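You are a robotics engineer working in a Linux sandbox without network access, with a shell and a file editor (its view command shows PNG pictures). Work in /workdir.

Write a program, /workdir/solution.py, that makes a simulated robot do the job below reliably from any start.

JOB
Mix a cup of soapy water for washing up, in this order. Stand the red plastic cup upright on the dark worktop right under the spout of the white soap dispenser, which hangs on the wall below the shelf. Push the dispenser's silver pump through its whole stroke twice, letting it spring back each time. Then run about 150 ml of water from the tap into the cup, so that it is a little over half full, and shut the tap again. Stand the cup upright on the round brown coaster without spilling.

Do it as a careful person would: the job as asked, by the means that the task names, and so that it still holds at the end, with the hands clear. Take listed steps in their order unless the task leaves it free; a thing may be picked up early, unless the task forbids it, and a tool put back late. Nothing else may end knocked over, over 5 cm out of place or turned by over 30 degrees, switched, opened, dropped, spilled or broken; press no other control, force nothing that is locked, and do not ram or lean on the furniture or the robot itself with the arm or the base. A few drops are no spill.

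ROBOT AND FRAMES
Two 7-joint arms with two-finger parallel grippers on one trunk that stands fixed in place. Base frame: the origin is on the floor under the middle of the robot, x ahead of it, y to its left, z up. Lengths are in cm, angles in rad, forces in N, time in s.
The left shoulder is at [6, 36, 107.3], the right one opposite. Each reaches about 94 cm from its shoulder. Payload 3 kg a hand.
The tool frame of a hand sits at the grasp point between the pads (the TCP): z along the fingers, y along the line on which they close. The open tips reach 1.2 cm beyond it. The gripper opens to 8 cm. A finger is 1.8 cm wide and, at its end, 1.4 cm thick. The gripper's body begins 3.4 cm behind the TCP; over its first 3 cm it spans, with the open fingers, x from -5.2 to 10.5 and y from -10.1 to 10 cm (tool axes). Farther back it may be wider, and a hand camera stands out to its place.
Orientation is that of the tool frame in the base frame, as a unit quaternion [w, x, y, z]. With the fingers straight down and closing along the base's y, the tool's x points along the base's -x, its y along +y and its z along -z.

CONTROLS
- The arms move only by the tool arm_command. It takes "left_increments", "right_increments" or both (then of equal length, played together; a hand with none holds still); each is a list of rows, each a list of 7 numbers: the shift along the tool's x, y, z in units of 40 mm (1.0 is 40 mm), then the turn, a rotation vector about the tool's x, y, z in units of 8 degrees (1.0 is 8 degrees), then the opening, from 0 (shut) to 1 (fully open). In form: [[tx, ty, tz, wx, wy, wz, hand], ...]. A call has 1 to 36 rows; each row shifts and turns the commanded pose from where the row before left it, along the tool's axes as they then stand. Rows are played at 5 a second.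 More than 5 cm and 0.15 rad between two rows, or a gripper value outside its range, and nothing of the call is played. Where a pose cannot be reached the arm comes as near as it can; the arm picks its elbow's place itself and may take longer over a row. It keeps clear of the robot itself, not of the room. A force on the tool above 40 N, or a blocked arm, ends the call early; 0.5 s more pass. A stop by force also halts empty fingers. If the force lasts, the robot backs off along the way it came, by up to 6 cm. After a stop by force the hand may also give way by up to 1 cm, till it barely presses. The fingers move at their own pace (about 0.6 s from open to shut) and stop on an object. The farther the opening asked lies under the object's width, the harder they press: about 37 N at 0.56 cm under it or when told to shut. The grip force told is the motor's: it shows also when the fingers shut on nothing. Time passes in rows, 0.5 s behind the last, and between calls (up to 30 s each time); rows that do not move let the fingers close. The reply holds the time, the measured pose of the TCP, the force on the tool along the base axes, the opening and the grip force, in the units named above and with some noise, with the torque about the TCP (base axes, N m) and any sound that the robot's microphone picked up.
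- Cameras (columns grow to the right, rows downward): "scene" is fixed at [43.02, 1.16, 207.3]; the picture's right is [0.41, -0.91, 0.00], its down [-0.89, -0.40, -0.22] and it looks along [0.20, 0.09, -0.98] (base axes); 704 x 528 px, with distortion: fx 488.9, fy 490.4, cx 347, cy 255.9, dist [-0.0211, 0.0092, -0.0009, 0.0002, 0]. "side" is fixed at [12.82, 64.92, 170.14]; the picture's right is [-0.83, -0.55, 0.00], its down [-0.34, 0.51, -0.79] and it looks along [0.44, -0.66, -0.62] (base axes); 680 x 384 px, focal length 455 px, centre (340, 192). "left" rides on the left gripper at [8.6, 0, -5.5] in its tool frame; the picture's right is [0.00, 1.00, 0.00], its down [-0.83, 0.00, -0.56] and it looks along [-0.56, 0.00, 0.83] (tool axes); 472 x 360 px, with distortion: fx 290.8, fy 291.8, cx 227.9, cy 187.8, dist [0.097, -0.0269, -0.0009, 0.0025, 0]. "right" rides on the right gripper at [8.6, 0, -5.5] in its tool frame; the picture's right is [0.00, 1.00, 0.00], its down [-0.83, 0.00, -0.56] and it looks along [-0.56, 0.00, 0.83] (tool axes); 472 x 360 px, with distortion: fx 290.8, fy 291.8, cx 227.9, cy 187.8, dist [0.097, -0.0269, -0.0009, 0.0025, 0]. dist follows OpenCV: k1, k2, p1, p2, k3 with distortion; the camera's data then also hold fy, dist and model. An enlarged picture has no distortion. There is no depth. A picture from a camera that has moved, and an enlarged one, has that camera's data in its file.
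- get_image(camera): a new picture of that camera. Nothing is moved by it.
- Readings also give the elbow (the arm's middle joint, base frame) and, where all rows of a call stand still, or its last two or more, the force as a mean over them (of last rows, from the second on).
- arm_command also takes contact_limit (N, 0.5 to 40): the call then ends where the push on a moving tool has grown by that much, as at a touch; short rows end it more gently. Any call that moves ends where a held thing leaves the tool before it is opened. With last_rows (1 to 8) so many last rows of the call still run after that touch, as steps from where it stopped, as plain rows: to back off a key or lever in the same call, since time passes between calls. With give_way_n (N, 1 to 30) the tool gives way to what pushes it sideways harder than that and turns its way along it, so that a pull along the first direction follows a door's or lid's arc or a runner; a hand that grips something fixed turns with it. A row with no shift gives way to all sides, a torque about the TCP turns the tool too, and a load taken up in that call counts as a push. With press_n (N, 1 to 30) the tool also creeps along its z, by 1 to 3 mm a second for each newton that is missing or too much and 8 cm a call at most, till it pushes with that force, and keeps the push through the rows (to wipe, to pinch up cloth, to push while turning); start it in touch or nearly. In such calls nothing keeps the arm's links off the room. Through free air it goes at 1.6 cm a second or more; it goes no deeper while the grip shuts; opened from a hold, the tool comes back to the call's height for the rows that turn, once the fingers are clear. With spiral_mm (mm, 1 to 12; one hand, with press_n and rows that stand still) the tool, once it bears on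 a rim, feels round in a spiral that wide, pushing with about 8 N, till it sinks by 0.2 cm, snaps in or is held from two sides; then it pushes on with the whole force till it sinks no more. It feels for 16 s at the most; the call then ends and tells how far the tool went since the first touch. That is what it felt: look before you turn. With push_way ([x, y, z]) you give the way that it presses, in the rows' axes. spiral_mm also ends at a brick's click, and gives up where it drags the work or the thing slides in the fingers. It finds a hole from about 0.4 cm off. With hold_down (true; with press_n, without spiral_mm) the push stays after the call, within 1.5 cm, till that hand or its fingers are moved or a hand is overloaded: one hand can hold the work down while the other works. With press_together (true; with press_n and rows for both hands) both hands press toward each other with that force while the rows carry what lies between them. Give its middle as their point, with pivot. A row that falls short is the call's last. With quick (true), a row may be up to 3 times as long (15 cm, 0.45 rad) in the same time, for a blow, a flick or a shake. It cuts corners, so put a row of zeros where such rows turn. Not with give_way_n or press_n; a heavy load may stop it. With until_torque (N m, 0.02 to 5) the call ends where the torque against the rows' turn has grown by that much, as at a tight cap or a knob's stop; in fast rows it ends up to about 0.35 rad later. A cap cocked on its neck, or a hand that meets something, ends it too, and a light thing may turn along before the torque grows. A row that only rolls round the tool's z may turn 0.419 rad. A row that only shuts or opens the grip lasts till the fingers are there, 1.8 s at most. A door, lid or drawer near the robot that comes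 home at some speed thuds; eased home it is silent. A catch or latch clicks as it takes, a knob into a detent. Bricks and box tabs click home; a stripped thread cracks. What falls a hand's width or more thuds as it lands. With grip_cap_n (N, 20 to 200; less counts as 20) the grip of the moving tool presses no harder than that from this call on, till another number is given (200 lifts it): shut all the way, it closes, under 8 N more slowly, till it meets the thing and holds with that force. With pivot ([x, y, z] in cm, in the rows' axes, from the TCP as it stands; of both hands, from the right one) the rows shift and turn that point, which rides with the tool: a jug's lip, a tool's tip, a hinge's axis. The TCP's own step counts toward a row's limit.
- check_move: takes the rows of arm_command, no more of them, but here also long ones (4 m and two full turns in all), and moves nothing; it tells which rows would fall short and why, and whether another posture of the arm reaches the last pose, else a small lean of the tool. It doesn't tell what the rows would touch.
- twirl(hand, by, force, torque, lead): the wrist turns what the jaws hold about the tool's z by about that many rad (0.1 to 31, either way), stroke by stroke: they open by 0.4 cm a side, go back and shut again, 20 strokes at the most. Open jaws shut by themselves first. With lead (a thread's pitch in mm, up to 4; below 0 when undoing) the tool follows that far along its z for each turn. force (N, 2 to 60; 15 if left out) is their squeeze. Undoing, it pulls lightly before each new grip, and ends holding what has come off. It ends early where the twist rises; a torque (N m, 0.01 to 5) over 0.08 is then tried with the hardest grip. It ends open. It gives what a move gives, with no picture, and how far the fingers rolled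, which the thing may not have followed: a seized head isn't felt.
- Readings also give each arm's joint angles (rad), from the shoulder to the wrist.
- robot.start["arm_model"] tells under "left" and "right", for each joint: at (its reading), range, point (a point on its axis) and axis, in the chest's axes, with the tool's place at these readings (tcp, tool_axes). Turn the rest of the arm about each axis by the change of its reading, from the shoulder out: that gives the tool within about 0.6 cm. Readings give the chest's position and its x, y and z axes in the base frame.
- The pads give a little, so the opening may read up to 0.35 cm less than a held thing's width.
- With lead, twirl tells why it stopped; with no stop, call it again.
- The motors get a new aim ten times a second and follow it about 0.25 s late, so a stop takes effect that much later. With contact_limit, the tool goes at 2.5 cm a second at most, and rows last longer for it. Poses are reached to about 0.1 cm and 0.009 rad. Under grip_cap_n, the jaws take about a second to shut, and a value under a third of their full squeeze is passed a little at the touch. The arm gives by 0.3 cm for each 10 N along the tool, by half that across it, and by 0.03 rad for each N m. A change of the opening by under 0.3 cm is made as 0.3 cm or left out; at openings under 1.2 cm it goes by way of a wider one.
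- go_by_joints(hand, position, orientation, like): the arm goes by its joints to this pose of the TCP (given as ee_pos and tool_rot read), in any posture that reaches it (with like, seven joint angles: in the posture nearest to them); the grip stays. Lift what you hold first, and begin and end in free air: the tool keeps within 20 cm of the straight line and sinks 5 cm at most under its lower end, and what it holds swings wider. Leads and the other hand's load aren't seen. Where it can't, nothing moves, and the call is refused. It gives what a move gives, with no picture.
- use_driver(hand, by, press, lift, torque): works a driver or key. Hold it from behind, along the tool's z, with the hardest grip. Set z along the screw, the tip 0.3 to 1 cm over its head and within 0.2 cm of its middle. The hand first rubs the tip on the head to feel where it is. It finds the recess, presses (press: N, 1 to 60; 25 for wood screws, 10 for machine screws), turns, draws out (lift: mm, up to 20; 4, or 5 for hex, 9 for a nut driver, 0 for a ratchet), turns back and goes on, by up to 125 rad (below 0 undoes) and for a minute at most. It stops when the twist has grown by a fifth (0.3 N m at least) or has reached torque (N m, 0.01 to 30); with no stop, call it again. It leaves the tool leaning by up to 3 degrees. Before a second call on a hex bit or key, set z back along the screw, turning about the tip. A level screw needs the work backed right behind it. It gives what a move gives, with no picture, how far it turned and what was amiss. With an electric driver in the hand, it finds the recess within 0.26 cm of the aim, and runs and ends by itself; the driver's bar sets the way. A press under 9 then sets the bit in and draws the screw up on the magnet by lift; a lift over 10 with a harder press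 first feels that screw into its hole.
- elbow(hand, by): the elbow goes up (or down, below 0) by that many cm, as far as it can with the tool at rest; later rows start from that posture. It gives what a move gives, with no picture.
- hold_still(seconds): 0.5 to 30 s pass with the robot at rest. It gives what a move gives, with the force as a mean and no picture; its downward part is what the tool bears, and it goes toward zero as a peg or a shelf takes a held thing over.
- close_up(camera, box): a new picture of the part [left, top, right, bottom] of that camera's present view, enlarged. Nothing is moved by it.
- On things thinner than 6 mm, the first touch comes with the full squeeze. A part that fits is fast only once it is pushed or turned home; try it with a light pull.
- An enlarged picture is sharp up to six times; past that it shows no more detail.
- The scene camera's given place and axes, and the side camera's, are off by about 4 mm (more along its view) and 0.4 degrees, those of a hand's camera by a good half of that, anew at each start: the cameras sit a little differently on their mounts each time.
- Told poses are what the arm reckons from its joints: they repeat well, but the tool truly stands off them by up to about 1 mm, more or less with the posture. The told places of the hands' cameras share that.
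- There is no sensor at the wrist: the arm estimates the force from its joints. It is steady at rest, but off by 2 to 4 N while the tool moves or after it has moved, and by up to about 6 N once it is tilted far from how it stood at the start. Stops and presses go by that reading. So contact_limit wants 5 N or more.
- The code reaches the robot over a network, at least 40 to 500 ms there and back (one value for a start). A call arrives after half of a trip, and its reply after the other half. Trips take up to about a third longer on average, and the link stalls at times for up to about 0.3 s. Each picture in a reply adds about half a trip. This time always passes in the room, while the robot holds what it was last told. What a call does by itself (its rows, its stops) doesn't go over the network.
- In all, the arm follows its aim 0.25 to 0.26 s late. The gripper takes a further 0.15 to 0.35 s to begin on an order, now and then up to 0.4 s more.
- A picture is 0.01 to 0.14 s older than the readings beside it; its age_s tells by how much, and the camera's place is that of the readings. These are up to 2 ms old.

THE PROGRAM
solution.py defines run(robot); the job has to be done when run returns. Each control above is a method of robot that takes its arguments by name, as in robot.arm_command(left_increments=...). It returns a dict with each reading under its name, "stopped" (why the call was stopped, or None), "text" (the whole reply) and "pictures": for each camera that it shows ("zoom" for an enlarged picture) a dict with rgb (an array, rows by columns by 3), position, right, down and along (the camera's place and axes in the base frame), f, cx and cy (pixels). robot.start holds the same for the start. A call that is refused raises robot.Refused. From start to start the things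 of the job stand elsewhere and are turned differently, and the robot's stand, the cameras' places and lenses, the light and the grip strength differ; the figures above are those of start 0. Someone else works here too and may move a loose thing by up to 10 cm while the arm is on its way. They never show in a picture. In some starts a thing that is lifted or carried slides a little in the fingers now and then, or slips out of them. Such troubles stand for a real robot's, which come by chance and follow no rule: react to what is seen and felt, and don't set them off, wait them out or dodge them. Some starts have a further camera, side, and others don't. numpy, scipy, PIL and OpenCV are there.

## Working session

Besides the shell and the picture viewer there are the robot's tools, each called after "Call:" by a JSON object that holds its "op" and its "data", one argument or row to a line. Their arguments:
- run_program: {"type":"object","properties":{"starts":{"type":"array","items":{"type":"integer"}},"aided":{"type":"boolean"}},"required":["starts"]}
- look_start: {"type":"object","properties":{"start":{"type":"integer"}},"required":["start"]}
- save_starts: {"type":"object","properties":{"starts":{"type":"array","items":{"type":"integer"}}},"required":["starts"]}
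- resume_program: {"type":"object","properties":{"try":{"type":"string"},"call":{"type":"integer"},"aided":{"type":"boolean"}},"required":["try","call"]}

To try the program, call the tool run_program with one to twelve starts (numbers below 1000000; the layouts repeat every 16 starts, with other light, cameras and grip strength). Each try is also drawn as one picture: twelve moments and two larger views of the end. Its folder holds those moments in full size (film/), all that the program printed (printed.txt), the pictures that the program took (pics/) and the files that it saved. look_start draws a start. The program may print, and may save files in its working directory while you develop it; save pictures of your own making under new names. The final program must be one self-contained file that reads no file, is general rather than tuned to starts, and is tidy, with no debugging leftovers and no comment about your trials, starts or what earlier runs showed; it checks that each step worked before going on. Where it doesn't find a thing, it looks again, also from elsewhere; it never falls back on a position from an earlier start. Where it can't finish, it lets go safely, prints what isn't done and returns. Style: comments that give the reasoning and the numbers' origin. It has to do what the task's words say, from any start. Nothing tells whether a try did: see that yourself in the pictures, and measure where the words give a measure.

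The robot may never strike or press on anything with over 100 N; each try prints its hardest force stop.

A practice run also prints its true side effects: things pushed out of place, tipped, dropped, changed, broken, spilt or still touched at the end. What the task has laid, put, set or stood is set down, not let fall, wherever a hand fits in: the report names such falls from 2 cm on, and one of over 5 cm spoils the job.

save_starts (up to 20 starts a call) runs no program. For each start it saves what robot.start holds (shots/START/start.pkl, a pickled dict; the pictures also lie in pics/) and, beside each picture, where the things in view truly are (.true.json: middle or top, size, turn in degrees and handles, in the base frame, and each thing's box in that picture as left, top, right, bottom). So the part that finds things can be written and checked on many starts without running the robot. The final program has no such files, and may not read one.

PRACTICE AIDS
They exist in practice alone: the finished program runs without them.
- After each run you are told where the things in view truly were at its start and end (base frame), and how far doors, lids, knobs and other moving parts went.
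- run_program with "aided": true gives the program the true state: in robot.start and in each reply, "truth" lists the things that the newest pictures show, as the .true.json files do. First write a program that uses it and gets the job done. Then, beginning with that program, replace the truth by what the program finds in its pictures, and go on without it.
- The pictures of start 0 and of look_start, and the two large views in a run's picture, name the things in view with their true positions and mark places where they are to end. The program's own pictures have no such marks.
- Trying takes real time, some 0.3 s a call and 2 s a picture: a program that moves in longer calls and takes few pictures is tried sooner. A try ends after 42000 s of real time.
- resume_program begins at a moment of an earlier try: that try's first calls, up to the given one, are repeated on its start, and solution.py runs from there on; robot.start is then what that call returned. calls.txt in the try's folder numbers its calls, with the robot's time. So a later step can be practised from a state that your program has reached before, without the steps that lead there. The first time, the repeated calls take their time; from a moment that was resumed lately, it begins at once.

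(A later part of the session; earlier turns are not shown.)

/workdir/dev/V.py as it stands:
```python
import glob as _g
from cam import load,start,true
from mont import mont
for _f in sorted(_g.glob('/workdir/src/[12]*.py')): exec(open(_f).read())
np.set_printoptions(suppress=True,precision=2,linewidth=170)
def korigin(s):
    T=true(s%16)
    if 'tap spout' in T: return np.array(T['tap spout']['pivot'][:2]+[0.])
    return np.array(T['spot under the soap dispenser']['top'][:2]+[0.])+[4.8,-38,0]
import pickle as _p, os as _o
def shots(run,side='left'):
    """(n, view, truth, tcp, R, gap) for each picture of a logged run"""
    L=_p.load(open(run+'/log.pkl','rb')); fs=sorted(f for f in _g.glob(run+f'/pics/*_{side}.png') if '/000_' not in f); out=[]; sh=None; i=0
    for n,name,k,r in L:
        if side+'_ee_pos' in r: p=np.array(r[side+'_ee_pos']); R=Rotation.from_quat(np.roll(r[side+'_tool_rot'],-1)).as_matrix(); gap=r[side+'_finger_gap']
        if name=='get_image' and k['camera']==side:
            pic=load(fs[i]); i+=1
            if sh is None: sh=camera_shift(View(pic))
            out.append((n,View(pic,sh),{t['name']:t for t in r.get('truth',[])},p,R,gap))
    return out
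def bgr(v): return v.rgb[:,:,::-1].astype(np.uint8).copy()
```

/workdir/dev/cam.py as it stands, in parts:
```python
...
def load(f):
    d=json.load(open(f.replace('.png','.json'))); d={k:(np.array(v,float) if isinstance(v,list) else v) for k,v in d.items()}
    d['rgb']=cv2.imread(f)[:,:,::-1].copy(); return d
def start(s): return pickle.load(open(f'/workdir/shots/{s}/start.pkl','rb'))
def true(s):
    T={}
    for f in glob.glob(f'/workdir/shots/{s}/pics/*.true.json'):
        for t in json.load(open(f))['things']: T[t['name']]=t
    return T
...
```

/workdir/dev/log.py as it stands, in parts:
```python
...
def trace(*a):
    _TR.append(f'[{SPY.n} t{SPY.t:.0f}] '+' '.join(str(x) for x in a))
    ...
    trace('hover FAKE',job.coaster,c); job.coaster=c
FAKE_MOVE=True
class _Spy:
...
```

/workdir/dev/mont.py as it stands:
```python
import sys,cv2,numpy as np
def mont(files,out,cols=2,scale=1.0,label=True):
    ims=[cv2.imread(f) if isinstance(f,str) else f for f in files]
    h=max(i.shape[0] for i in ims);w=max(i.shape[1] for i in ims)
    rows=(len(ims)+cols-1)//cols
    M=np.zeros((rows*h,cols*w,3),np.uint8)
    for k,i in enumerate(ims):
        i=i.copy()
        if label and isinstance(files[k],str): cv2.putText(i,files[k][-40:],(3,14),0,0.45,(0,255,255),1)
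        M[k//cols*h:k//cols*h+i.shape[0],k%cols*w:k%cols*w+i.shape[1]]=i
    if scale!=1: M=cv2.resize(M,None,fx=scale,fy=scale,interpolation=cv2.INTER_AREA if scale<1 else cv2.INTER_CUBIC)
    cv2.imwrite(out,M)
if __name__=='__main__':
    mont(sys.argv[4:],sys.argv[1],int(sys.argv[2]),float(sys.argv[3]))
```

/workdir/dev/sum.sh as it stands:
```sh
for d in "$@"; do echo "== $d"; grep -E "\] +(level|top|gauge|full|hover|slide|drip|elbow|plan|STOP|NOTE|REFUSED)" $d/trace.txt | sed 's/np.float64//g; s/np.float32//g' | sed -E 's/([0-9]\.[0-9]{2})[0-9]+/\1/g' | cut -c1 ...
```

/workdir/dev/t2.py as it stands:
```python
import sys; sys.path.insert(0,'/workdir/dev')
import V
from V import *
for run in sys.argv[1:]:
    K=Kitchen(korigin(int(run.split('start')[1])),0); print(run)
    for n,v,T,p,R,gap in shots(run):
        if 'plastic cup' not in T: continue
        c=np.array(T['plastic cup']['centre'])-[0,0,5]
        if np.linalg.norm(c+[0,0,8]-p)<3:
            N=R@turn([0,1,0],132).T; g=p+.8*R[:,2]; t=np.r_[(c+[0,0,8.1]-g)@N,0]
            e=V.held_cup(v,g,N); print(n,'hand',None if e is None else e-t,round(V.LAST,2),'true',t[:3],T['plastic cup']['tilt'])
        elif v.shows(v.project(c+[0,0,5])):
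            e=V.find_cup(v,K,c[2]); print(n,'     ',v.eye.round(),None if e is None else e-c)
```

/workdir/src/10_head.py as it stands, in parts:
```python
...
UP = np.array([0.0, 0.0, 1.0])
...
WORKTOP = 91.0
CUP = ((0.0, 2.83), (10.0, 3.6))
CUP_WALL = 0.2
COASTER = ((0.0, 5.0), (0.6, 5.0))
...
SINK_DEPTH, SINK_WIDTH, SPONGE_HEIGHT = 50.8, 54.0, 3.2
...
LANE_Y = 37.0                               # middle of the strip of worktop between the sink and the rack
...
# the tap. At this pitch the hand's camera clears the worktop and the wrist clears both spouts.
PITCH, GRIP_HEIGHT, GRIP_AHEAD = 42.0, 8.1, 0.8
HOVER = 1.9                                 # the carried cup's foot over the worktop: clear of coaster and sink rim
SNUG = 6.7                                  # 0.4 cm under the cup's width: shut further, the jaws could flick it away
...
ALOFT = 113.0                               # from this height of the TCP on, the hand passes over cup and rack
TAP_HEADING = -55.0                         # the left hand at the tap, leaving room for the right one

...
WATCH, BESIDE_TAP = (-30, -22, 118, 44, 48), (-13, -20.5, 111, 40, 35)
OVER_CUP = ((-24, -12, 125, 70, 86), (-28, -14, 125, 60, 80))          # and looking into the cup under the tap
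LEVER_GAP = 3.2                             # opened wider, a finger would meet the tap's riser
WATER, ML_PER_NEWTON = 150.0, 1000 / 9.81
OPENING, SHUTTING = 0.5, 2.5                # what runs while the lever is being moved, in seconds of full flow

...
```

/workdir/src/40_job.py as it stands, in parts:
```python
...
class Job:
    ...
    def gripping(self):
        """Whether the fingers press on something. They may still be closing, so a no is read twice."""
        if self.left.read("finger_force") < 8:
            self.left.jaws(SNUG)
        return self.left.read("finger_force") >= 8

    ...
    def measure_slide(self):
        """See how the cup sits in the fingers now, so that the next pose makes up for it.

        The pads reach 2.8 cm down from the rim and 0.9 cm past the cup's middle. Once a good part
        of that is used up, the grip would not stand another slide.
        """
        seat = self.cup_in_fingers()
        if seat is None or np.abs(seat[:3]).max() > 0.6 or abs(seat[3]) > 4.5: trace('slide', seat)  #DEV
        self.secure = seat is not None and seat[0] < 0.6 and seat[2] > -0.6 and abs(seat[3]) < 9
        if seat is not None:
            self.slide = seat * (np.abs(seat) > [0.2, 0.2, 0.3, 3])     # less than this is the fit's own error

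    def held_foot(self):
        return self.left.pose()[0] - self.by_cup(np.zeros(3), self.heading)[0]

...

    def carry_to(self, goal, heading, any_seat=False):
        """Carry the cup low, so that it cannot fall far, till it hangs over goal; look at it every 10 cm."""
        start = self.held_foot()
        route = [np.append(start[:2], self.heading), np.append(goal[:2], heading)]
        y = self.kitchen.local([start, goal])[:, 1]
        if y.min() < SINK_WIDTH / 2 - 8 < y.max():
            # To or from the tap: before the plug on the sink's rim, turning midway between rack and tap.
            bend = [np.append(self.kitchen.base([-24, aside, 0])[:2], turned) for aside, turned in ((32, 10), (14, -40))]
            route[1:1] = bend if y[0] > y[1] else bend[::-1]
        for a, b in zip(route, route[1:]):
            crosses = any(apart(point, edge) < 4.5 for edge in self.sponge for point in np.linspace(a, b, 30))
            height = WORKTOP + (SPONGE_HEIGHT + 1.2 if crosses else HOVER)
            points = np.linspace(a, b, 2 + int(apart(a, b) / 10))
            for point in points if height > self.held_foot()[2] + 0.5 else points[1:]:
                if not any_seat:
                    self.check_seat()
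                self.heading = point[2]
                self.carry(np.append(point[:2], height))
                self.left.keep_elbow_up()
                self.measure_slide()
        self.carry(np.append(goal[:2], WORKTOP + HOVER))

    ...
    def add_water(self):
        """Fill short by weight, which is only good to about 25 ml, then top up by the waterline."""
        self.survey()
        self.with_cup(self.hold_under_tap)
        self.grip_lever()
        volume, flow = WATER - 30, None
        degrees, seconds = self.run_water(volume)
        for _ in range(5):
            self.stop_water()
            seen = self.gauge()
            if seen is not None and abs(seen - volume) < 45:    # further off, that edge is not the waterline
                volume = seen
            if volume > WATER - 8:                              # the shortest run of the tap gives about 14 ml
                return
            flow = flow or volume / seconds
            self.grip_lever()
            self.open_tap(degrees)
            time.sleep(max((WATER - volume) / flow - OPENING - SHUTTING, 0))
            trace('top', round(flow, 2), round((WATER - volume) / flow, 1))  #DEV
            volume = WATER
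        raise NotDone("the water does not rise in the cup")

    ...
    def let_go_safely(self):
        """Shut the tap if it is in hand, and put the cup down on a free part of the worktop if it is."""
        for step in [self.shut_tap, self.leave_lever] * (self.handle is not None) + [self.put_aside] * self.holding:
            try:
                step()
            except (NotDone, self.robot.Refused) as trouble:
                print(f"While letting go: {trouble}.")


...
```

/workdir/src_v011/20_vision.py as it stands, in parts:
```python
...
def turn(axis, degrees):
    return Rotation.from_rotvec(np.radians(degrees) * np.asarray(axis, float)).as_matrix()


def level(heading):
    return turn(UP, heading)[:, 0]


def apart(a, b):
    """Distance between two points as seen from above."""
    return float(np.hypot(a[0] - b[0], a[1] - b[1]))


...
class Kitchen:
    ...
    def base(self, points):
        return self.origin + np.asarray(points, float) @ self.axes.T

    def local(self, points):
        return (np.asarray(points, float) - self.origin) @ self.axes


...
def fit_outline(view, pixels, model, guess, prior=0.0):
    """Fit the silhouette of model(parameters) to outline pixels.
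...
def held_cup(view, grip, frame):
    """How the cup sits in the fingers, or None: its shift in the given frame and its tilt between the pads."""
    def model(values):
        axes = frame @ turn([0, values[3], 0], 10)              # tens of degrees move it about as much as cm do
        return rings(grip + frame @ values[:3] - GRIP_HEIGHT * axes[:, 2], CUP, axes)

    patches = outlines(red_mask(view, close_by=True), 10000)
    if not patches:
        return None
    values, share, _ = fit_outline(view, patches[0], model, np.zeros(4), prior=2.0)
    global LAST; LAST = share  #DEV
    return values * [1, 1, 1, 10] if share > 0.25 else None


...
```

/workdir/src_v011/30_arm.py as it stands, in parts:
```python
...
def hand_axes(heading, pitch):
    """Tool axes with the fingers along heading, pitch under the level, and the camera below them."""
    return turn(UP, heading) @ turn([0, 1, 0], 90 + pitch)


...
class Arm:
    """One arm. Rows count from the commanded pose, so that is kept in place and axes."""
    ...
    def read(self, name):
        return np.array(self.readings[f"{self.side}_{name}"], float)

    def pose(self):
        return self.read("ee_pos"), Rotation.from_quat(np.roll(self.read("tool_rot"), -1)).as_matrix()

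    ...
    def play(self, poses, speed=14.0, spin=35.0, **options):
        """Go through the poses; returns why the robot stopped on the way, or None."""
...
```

View /tmp/a.png

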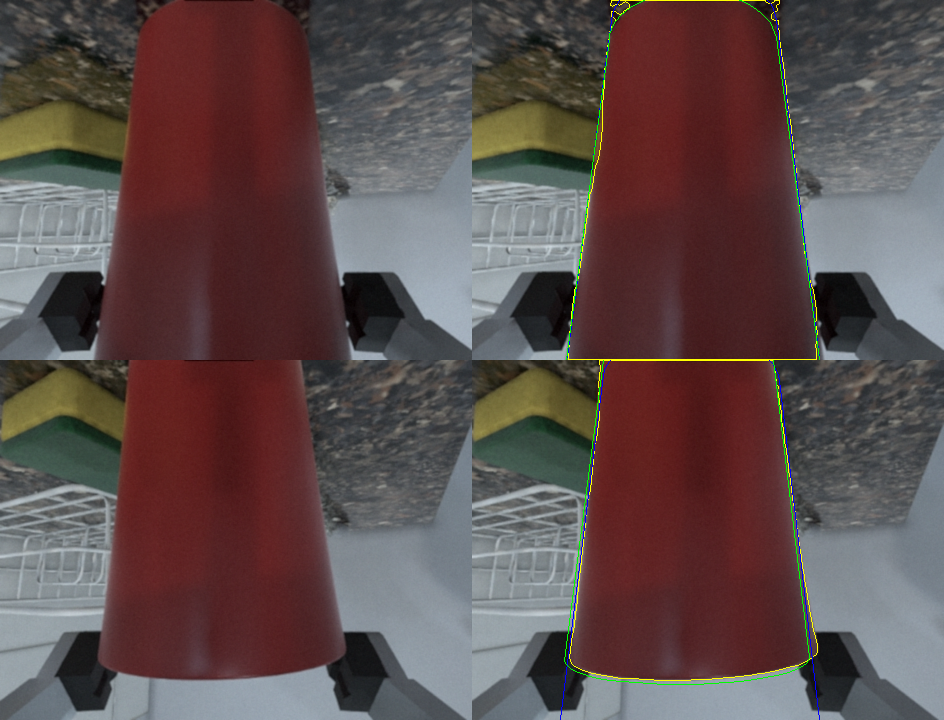

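```bash
cd /workdir && python3 dev/t2.py runs/017_start4 | grep hand | head -9; python3 - <<'E'
import pickle,numpy as np,glob
np.set_printoptions(suppress=True,precision=2,linewidth=170)
S=pickle.load(open('shots/0/start.pkl','rb')); m=S['arm_model']['left']; 
print([j['range'] for j in (m['joints'] if 'joints' in m else m)] if not isinstance(m,dict) or 'joints' in m else {k:(v if k=='range' else '') for k,v in m.items()})
for d in sorted(glob.glob('runs/01[278]_*'),key=lambda d:int(d.split('start')[1])%16):
    L=pickle.load(open(d+'/log.pkl','rb'))
    r=next((r for n,name,k,r in L if name=='hold_still'),None)
    if r: print(d[5:],int(d.split('start')[1])%16,np.array(r['left_ee_pos'][:2]).round(),np.array(r['left_joint angles']),np.array(r['left_elbow']).round())
import json
print([t for t in json.load(open(glob.glob('shots/3/pics/*scene.true.json')[0] if glob.glob('shots/3/pics/*scene.true.json') else glob.glob('shots/3/**/*.true.json',recursive=True)[0])) if 'ponge' in str(t)])
E
```

```text
29 hand [-0.03 -0.03  0.03  0.79] 0.61 true [-0.07  0.1   0.03] 0
33 hand [-0.16 -0.02  0.73  1.46] 0.54 true [-0.54 -0.06 -1.16] 1
38 hand [-0.01  0.01 -0.06 -0.04] 0.69 true [-1.17  0.02 -2.18] 0
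39 hand [-0.01  0.02 -0.06 -0.09] 0.7 true [-1.17  0.02 -2.18] 0
60 hand [-0.09  0.   -0.02  0.38] 0.58 true [-0.03  0.23 -0.02] 0
65 hand [-0.15 -0.06  0.04  0.4 ] 0.62 true [0.01 0.02 0.05] 0
67 hand [ 0.25 -0.1  -0.14  5.62] 0.61 true [-0.53  0.08 -1.6 ] 6
68 hand [ 0.25 -0.1  -0.14  5.53] 0.61 true [-0.53  0.08 -1.6 ] 6
71 hand [-0.07 -0.03 -0.06  5.41] 0.61 true [-0.27  0.13 -1.68] 1
{'at': '', 'range': [[-2.86234, 2.86234], [-1.72788, 1.72788], [-2.86234, 2.86234], [0.10472, 3.03687], [-2.86234, 2.86234], [-0.57596, 3.12414], [-3.64774, 2.07694]], 'point': '', 'axis': '', 'slides': '', 'tcp': '', 'tool_axes': ''}
012_start32 0 [ 63. -16.] [-0.01  0.74  0.78  1.72 -1.01  0.11  0.42] [ 32.  31. 126.]
017_start32 0 [ 63. -16.] [-0.    0.73  0.76  1.73 -1.01  0.1   0.43] [ 32.  30. 127.]
018_start49 1 [ 63. -20.] [ 0.39  0.66  0.43  1.68 -0.25  0.03 -0.09] [ 28.  23. 128.]
012_start33 1 [ 63. -20.] [ 0.64  0.62  0.22  1.66  0.51  0.05 -0.7 ] [ 25.  20. 128.]
018_start50 2 [ 58. -16.] [ 0.04  0.6   0.69  1.87 -1.15  0.02  0.66] [ 29.  30. 130.]
012_start34 2 [ 58. -15.] [-0.05  0.68  0.8   1.79 -1.66  0.05  1.1 ] [ 30.  31. 128.]
012_start35 3 [ 58. -20.] [ 0.04  0.75  0.82  1.71 -1.3   0.18  0.75] [ 31.  29. 127.]
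018_start51 3 [ 58. -20.] [ 0.12  0.69  0.7   1.73 -1.14  0.12  0.66] [ 30.  28. 128.]
017_start19 3 [ 58. -20.] [ 0.16  0.67  0.66  1.74 -1.13  0.09  0.68] [ 30.  27. 128.]
012_start36 4 [ 58. -10.] [-2.13 -0.57  2.53  1.7  -1.68 -0.56  1.62] [ 22.  19. 130.]
018_start52 4 [ 58. -10.] [ 2.81 -0.71 -2.1   1.95 -1.46  0.14  0.78] [ 31.  37. 129.]
017_start4 4 [ 58. -10.] [ 2.8  -0.71 -2.09  1.95 -1.48  0.15  0.79] [ 31.  37. 128.]
017_start36 4 [ 58. -10.] [ 2.73 -0.8  -1.99  1.95 -1.58  0.23  0.81] [ 32.  39. 127.]
012_start37 5 [ 58. -16.] [ 0.03  0.61  0.71  1.85 -1.18  0.04  0.69] [ 29.  30. 130.]
012_start38 6 [ 68. -26.] [ 0.6   0.87  0.26  1.25  0.05  0.21 -0.33] [ 29.  18. 121.]
012_start39 7 [ 63. -16.] [-0.01  0.73  0.77  1.73 -1.03  0.1   0.45] [ 32.  30. 127.]
017_start40 8 [ 58. -20.] [ 0.17  0.66  0.65  1.74 -1.08  0.09  0.63] [ 29.  27. 128.]
012_start41 9 [ 68. -16.] [ 0.33  0.67  0.45  1.65  0.14  0.07 -0.53] [ 29.  24. 127.]
012_start42 10 [ 63. -20.] [ 0.41  0.67  0.41  1.67 -0.21  0.04 -0.12] [ 28.  23. 128.]
017_start43 11 [ 58. -20.] [ 0.04  0.75  0.82  1.71 -1.3   0.18  0.74] [ 31.  29. 127.]
012_start43 11 [ 58. -20.] [ 0.04  0.75  0.83  1.7  -1.29  0.19  0.74] [ 31.  29. 126.]
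018_start44 12 [ 63. -15.] [-0.05  0.75  0.81  1.73 -1.08  0.12  0.46] [ 32.  31. 126.]
018_start45 13 [ 58. -10.] [ 2.81 -0.72 -2.1   1.94 -1.49  0.15  0.8 ] [ 31.  37. 128.]
018_start46 14 [ 58. -16.] [ 0.04  0.6   0.7   1.86 -1.11  0.04  0.63] [ 29.  30. 130.]
018_start47 15 [ 58. -16.] [ 0.03  0.61  0.71  1.86 -1.19  0.04  0.7 ] [ 29.  30. 130.]
[]
```

```bash
cd /workdir && cat src/10_head.py src/20_vision.py src/30_arm.py > solution.py && cat >> solution.py <<'E'

def run(robot):
    np.set_printoptions(suppress=True,precision=2,linewidth=170)
    rd=dict(robot.start); rd.update(robot.hold_still(seconds=0.5))
    L=Arm(robot,'left',rd)
    def cup(): return [(np.array(t['centre']),t['tilt']) for t in robot.get_image(camera='left').get('truth',[]) if t['name']=='plastic cup'][0]
    c=cup()[0]-5*UP; ax=hand_axes(60,42); ah=level(60)
    for back in (3,0.6,0.3,0,-0.3,-0.6,-0.9,-1.2):
        L.play([(c+7.0*UP-0.8*ax[:,2]-back*ah,ax)],speed=3)
        p,R=L.pose(); cc,t=cup(); print(back,round((c-p-.8*R[:,2])@ah,2),round((p+.8*R[:,2])[2]-91,2),cc-5*UP-c,t,rd['left_ft_force'],rd['stopped'])
    L.play([(c+7.0*UP-0.8*ax[:,2]-4*ah,ax)],speed=3)
    L.play([(c+2.0*UP-0.8*ax[:,2]-4*ah,ax)],speed=0.5,contact_limit=6); p,R=L.pose(); print('low',round((p+.8*R[:,2])[2]-91,2),rd['stopped'],cup())
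    L.play([(c+7.0*UP-0.8*ax[:,2]-4*ah,ax)],speed=3)
E
```

```text
(no output)
```

Call:
{"op": "resume_program", "data": {
  "try": "018_start53",
  "call": 25,
  "aided": true
}}

```text
start 53: the program ran to its end; ended at 62 s after 23 calls; force stops 0; side effects: none; picture: runs/019_start53/film.png
truly, at the start (base frame, cm): plastic cup middle [31.8, 29.2, 96.0], turned -141.0 degrees; spot under the soap dispenser top [73.0, 21.0, 91.0], turned -90.0 degrees; dish soap pump middle [74.4, 21.0, 121.9], slid to -0.0 (shut 0.0, open 1.1); coaster middle [37.0, 16.8, 91.3], turned -172.0 degrees; kitchen timer middle [70.6, 38.0, 158.7], turned -90.0 degrees; tumbler middle [72.6, 28.0, 161.6], turned -90.0 degrees; dial middle [70.6, 38.0, 161.8], turned to 0.0 degrees (shut 0.0, open 355.0); tumbler middle [72.6, 19.0, 161.6], turned -90.0 degrees; sponge middle [43.0, 33.0, 92.6]
truly, at the end (base frame, cm): plastic cup middle [32.3, 30.0, 96.0], turned -140.0 degrees; spot under the soap dispenser top [73.0, 21.0, 91.0], turned -90.0 degrees; dish soap pump middle [74.4, 21.0, 121.9], slid to -0.0 (shut 0.0, open 1.1); coaster middle [37.0, 16.8, 91.3], turned -172.0 degrees; sponge middle [43.0, 33.0, 92.6]; tap spout middle [70.0, -17.0, 118.2], turned to 0.0 degrees (shut 0.0, open 60.0); bottle brush middle [35.0, 59.0, 94.2], turned -90.0 degrees; tap lever middle [77.8, -23.0, 98.2], turned to 0.0 degrees (shut 0.0, open 40.0); ice tub lid middle [52.0, -75.0, 94.3], turned -90.0 degrees
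truly, parts that move: dish soap pump slides from 0 (shut) to 11 (open) mm: -0 at the start, -0 to -0 on the way, -0 at the end; dial turns from 0 (shut) to 355 (open) degrees: 0 at the start, 0 to 0 on the way, 0 at the end; tap spout turns from 0 (shut) to 60 (open) degrees: 0 at the start, 0 to 0 on the way, 0 at the end; tap lever turns from 0 (shut) to 40 (open) degrees: 0 at the start, 0 to 0 on the way, 0 at the end
3 2.95 6.94 [0. 0. 0.] 0 [1.2, 0.6, 0.0] None
0.6 1.21 6.99 [0. 0. 0.] 0 [0.3, -0.6, -0.4] None
0.3 0.92 6.97 [0. 0. 0.] 0 [1.2, -0.4, -0.8] None
0 0.61 6.99 [0.1 0.1 0. ] 0 [1.7, -0.5, -0.9] None
-0.3 0.33 7.04 [0.2 0.4 0. ] 0 [0.9, -0.3, -0.2] None
-0.6 0.33 7.04 [0.2 0.4 0. ] 0 [1.0, -0.5, -0.4] None
-0.9 -0.03 7.02 [0.4 0.6 0. ] 0 [0.7, 0.7, 0.3] None
-1.2 -0.27 7.02 [0.5 0.8 0. ] 0 [1.7, -0.6, 0.9] None
low 3.29 stopped in row 4 (left hand): the force on the tool changed by as much as was asked; the commanded pose now lies on the row's line, as far along as the tool got (array([32.3, 30. , 96. ]), 0)
```

```bash
cd /workdir && grep -m3 face runs/018_start44/trace.txt; sed -i 's/hand_axes(60,42); ah=level(60)/hand_axes(10,42); ah=level(10)/; s/c+7.0\*UP/c+6.5*UP/; /c+2.0\*UP/d; s/(3,0.6,0.3,0,-0.3,-0.6,-0.9,-1.2)/(3,1.5,1.2,0.9,0.6,0.3,0,-0.3,-0.6,-0.9)/' solution.py
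```

```text
[20 t24] face 10 [ 34.86  12.4  113.  ] [44.3  14.05 91.  ]
[22 t26] face 10 [ 34.85  12.38 103.24] [44.35 14.06 91.  ]
[25 t28] face 10 [ 38.35  13.   101.14] [44.44 14.1  91.  ]
```

Call:
{"op": "resume_program", "data": {
  "try": "018_start44",
  "call": 25,
  "aided": true
}}

```text
start 44: the program ran to its end; ended at 46 s after 24 calls; force stops 0; side effects: none; picture: runs/020_start44/film.png
truly, at the start (base frame, cm): plastic cup middle [44.4, 14.1, 96.0], turned 142.0 degrees; spot under the soap dispenser top [78.0, 21.0, 91.0], turned -90.0 degrees; dish soap pump middle [79.4, 21.0, 121.9], slid to -0.0 (shut 0.0, open 1.1); coaster middle [57.9, 19.7, 91.3], turned 95.0 degrees; tumbler middle [77.6, 10.0, 161.6], turned -90.0 degrees
truly, at the end (base frame, cm): plastic cup middle [46.4, 14.5, 96.0], turned 143.0 degrees; spot under the soap dispenser top [78.0, 21.0, 91.0], turned -90.0 degrees; dish soap pump middle [79.4, 21.0, 121.9], slid to -0.0 (shut 0.0, open 1.1); coaster middle [57.9, 19.7, 91.3], turned 95.0 degrees; sponge middle [48.3, 33.0, 92.6]; tap spout middle [75.0, -17.0, 118.2], turned to 0.0 degrees (shut 0.0, open 60.0); tap lever middle [82.8, -23.0, 98.2], turned to 0.0 degrees (shut 0.0, open 40.0); ice tub lid middle [57.0, -75.0, 94.3], turned -90.0 degrees; plug middle [82.2, 2.0, 92.6], turned -90.0 degrees
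truly, parts that move: dish soap pump slides from 0 (shut) to 11 (open) mm: -0 at the start, -0 to -0 on the way, -0 at the end; tap spout turns from 0 (shut) to 60 (open) degrees: 0 at the start, 0 to 0 on the way, 0 at the end; tap lever turns from 0 (shut) to 40 (open) degrees: 0 at the start, 0 to 0 on the way, 0 at the end; top sink unit drawer slides from 0 (shut) to 475 (open) mm: 0 at the start, 0 to 0 on the way, 0 at the end
3 3.03 6.5 [0. 0. 0.] 0 [1.3, -0.1, 0.1] None
1.5 1.55 6.52 [0. 0. 0.] 0 [0.9, 0.2, -0.9] None
1.2 1.22 6.52 [0. 0. 0.] 0 [1.7, -1.7, -0.3] None
0.9 0.93 6.5 [0.3 0.  0. ] 0 [0.5, 0.7, -0.1] None
0.6 0.64 6.53 [0.5 0.1 0. ] 0 [0.4, 0.4, 0.4] None
0.3 0.32 6.53 [0.8 0.2 0. ] 0 [0.1, -1.6, 0.0] None
0 0.07 6.57 [1.  0.2 0. ] 0 [0.6, -0.4, -0.1] None
-0.3 -0.27 6.48 [1.4 0.3 0. ] 0 [1.9, 0.8, 0.3] None
-0.6 -0.54 6.53 [1.7 0.3 0. ] 0 [0.7, -0.7, -1.1] None
-0.9 -0.82 6.52 [2.  0.4 0. ] 0 [0.8, -0.7, 0.4] None
```

```bash
cd /workdir && python3 - <<'E'
def sub(path, old, new):
    s=open(path).read(); assert s.count(old)==1,(path,old,s.count(old)); open(path,'w').write(s.replace(old,new))
V='src/20_vision.py'
sub(V,'''    values, share, _ = fit_outline(view, patches[0], model, np.zeros(4), prior=2.0)
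''','''    # The sides fit at any height, and only foot or rim tell the slide, so it is tried from three heights.
    values, share, _ = max((fit_outline(view, patches[0], model, np.array([0, 0, sunk, 0]), prior=2.0)
                            for sunk in (0, -1.2, -2.2)), key=lambda fit: fit[1] - 0.05 * np.abs(fit[0]).sum())
''')
E
cat > dev/t3.py <<'E'
import sys; sys.path.insert(0,'/workdir/dev')
import V
from V import *
from multiprocessing import Pool
def one(run):
    out=[]
    for n,v,T,p,R,gap in shots(run):
        if 'plastic cup' not in T: continue
        c=np.array(T['plastic cup']['centre'])-[0,0,5]
        if np.linalg.norm(c+[0,0,8]-p)<3.6:
            N=R@turn([0,1,0],132).T; g=p+.8*R[:,2]; t=np.r_[(c+[0,0,GRIP_HEIGHT]-g)@N,0]
            e=V.held_cup(v,g,N); out.append((run,n,gap,e,t,V.LAST,T['plastic cup']['tilt']))
    return out
if __name__=='__main__':
    A=sum(Pool(4).map(one,sys.argv[1:]),[])
    E=np.array([e-t for _,_,g,e,t,_,_ in A if e is not None and g<7.7]); print(len(A),'mean',E.mean(0),'sd',E.std(0))
    for run,n,gap,e,t,sh,tilt in A:
        if e is None or np.abs(e-t)[:3].max()>0.4 or t[2]<-0.6: print(run[5:],n,gap,e,'true',t[:3],tilt,round(sh,2))
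E
nproc; time python3 dev/t3.py runs/018_start{53,44,45,46,47,49,50} runs/017_start{4,19} runs/012_start{36,40,42} runs/011_start{4,19,21}
```

```text
2
288 mean [-0.07 -0.02  0.04  0.54] sd [0.08 0.07 0.07 1.42]
018_start53 27 8.0 [-0.26  0.05 -0.71  0.11] true [-0.3   0.03 -0.08] 0 0.61
018_start53 32 7.14 [-0.25 -0.08 -2.27 -0.24] true [-0.24 -0.15 -2.19] 2 0.71
018_start46 109 8.0 [-0.02  0.01 -0.69  0.75] true [-0.27 -0.01 -0.  ] 0 0.67
017_start4 33 7.2 [-0.6  -0.08 -1.28  0.64] true [-0.54 -0.06 -1.16] 1 0.58
017_start4 35 7.14 [-1.18 -0.02 -2.33 -0.44] true [-1.15  0.02 -2.31] 0 0.7
017_start4 38 7.14 [-1.17  0.03 -2.24 -0.04] true [-1.17  0.02 -2.18] 0 0.69
017_start4 39 7.14 [-1.17  0.04 -2.24 -0.09] true [-1.17  0.02 -2.18] 0 0.7
017_start4 67 7.16 [-0.27 -0.01 -1.73  5.62] true [-0.53  0.08 -1.6 ] 6 0.61
017_start4 68 7.16 [-0.28 -0.01 -1.73  5.53] true [-0.53  0.08 -1.6 ] 6 0.61
017_start4 71 7.16 [-0.34  0.09 -1.74  5.41] true [-0.27  0.13 -1.68] 1 0.61
017_start4 73 7.16 [-0.26  0.01 -1.75  5.32] true [-0.17  0.06 -1.7 ] 1 0.61
012_start36 52 7.16 [-0.62  0.06 -1.7   0.73] true [-0.6   0.05 -1.61] 1 0.78
012_start36 54 7.16 [-0.62  0.04 -1.66 -0.15] true [-0.5   0.12 -1.53] 1 0.76
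012_start36 56 7.16 [ 0.13  0.22 -1.41 -4.55] true [ 0.46  0.3  -1.19] 7 0.64
012_start36 58 7.16 [ 0.25  0.18 -1.23 -9.9 ] true [ 0.55  0.34 -1.08] 6 0.82
012_start40 118 7.18 [-0.19 -0.07 -1.12  4.61] true [-0.45 -0.1  -1.05] 5 0.62
011_start4 35 7.16 [-0.93  0.   -2.03  0.73] true [-0.94  0.06 -2.  ] 1 0.71
011_start4 37 7.16 [-0.95 -0.   -2.07  0.65] true [-1.    0.06 -2.04] 1 0.71
011_start19 38 7.17 [-0.19  0.04 -1.12  6.23] true [-0.43  0.05 -0.89] 6 0.63
011_start19 45 7.17 [-0.25  0.03 -1.18  7.82] true [-0.27  0.11 -0.88] 2 0.61
011_start19 47 7.17 [-0.25  0.05 -1.19  7.37] true [-0.11  0.15 -0.87] 1 0.62
real	0m14.062s
user	0m25.819s
sys	0m1.174s
```

```bash
cd /workdir && python3 - <<'E'
def sub(path, old, new):
    s=open(path).read(); assert s.count(old)==1,(path,old,s.count(old)); open(path,'w').write(s.replace(old,new))
H='src/10_head.py'; J='src/40_job.py'
sub(H,'42.0, 8.1, 0.8','42.0, 7.9, 0.8')
sub(H,'HOVER = 1.9','HOVER = 1.5')
sub(H,'CUP_WALL = 0.2','CUP_WALL = 0.25')
sub(H,'''TAP_HEADING = -55.0                         # the left hand at the tap, leaving room for the right one''','''TAP_HEADING = -40.0                         # the left hand at the tap: in line with its arm, to spare the wrist''')
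sub(H,'((-24, -12, 125, 70, 86), (-28, -14, 125, 60, 80))','((-22, -12, 125, 78, 86), (-26, -15, 125, 68, 80))')
sub(H,'''OPENING, SHUTTING = 0.5, 2.5                # what runs while the lever is being moved, in seconds of full flow''','''SHUTTING = 1.3                              # what runs while the lever is being moved, in seconds of full flow''')
sub(J,' - OPENING - SHUTTING',' - SHUTTING')
sub(J,'''            if volume > WATER - 8:                              # the shortest run of the tap gives about 14 ml''','''            if volume > WATER - 4:                              # the shortest run of the tap gives about 8 ml''')
sub(J,'(WATER - volume) / flow - SHUTTING','(WATER + 4 - volume) / flow - SHUTTING')
sub(J,'''        return self.left.read("finger_force") >= 8''','''        return bool(self.left.read("finger_force") >= 8)''')
sub(J,'The pads reach 2.8 cm down','The pads reach 2.7 cm down')
s=open(J).read()
a=s.index('    def carry_to(self'); b=s.index('            points = np.linspace(a, b, 2 + int')
s=s[:a]+'''    def meets_sponge(self, a, b):
        """Whether the cup would come too near the sponge between a and b: nearer than at either end."""
        gaps = [min((apart(point, edge) for edge in self.sponge), default=np.inf) for point in np.linspace(a, b, 30)]
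        return min(gaps) < min(CUP[1][1] + 1, gaps[0] - 0.2, gaps[-1] - 0.2) or min(gaps) < CUP[0][1]

    def route(self, goal, heading):
        """The corners (x, y, heading) of the held cup's way to goal."""
        def corner(x, y, turned):
            return np.append(self.kitchen.base([x, y, 0])[:2], turned)

        (x0, y0, _), (x1, y1, _) = self.kitchen.local([self.held_foot(), goal])
        route = [corner(x0, y0, self.heading), corner(x1, y1, heading)]
        if min(y0, y1) < SINK_WIDTH / 2 - 8 < max(y0, y1):
            # To or from the tap: before the plug on the sink's rim, and with the hand turned before it gets there.
            bend = [corner(-24, 32, TAP_HEADING + 25), corner(-24, 14, TAP_HEADING + 7)]
            route[1:1] = bend if y0 > y1 else bend[::-1]
        # The sponge lies at the rack's side of the strip, so the way round it is along the sink's side.
        if self.meets_sponge(*route[:2]):
            route.insert(1, corner(x0, LANE_Y - 2, (route[0][2] + route[1][2]) / 2))
        if self.meets_sponge(*route[-2:]):
            route.insert(-1, corner(x1, LANE_Y - 2, (route[-2][2] + route[-1][2]) / 2))
        return route

    def carry_to(self, goal, heading, any_seat=False):
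        """Carry the cup low, so that it cannot fall far, till it hangs over goal; look at it every 10 cm."""
        route = self.route(goal, heading)
        for a, b in zip(route, route[1:]):
            height = WORKTOP + (SPONGE_HEIGHT + 1.2 if self.meets_sponge(a, b) else HOVER)
            if height > 93: trace('plan OVER SPONGE', a, b)  #DEV
'''+s[b:]
a=s.index('        for step in [self.shut_tap'); b=s.index('            try:\n                step()\n            except (NotDone, self.robot.Refused)')
s=s[:a]+'''        steps = [] if self.handle is None else [self.shut_tap, self.leave_lever]
        if self.holding:
            steps.append(self.put_aside)
        for step in steps:
'''+s[b:]
open(J,'w').write(s)
E
sed -i 's/FAKE_MOVE=True/FAKE_MOVE=False/' dev/log.py; sh dev/build.sh; sh dev/sum.sh runs/018_start{44,47,49,50} | grep -E "==|hover" | cut -c1-100; python3 - <<'E'
import pickle
L=pickle.load(open('/workdir/runs/018_start53/log.pkl','rb'))
print(next(t for n,name,k,r in L for t in r.get('truth',[]) if t['name']=='sponge'))
E
```

```text
1201 solution.py
== runs/018_start44
[207 t315] hover FAKE [57.59 19.54 91.  ] [58.64 14.92 91.  ]
[220 t330] hover 10.0 [58.64 14.92 91.  ] [58.04 19.92 91.  ] 32.08
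[225 t334] hover 10.0 [58.04 19.92 91.  ] [58.14 19.72 91.  ] 13.85
== runs/018_start47
[260 t403] hover FAKE [48.44 26.36 91.  ] [44.31 19.29 91.  ]
[275 t423] hover 10.0 [44.31 19.29 91.  ] [48.51 26.49 91.  ] 51.23
[280 t428] hover 40.0 [48.51 26.49 91.  ] [48.61 26.49 91.  ] 16.15
== runs/018_start49
[244 t419] hover FAKE [69.63 12.17 91.  ] [66.46 18.21 91.  ]
[259 t441] hover 20.0 [66.46 18.21 91.  ] [69.86 12.21 91.  ] 43.03
[264 t446] hover 10.0 [69.86 12.21 91.  ] [70.06 12.21 91.  ] 16.71
== runs/018_start50
[247 t397] hover FAKE [65.97 17.42 91.  ] [69.36 22.6  91.  ]
[262 t419] hover 20.0 [69.36 22.6  91.  ] [66.26 17.1  91.  ] 4.96
[267 t423] hover 10.0 [66.26 17.1  91.  ] [66.26 17.1  91.  ] 18.81
{'name': 'sponge', 'centre': [43.0, 33.0, 92.6], 'corners': [[46.0, 28.5, 91.3], [46.0, 37.5, 91.3], [40.0, 37.5, 91.3], [40.0, 28.5, 93.9]], 'top_z': 94.2}
```

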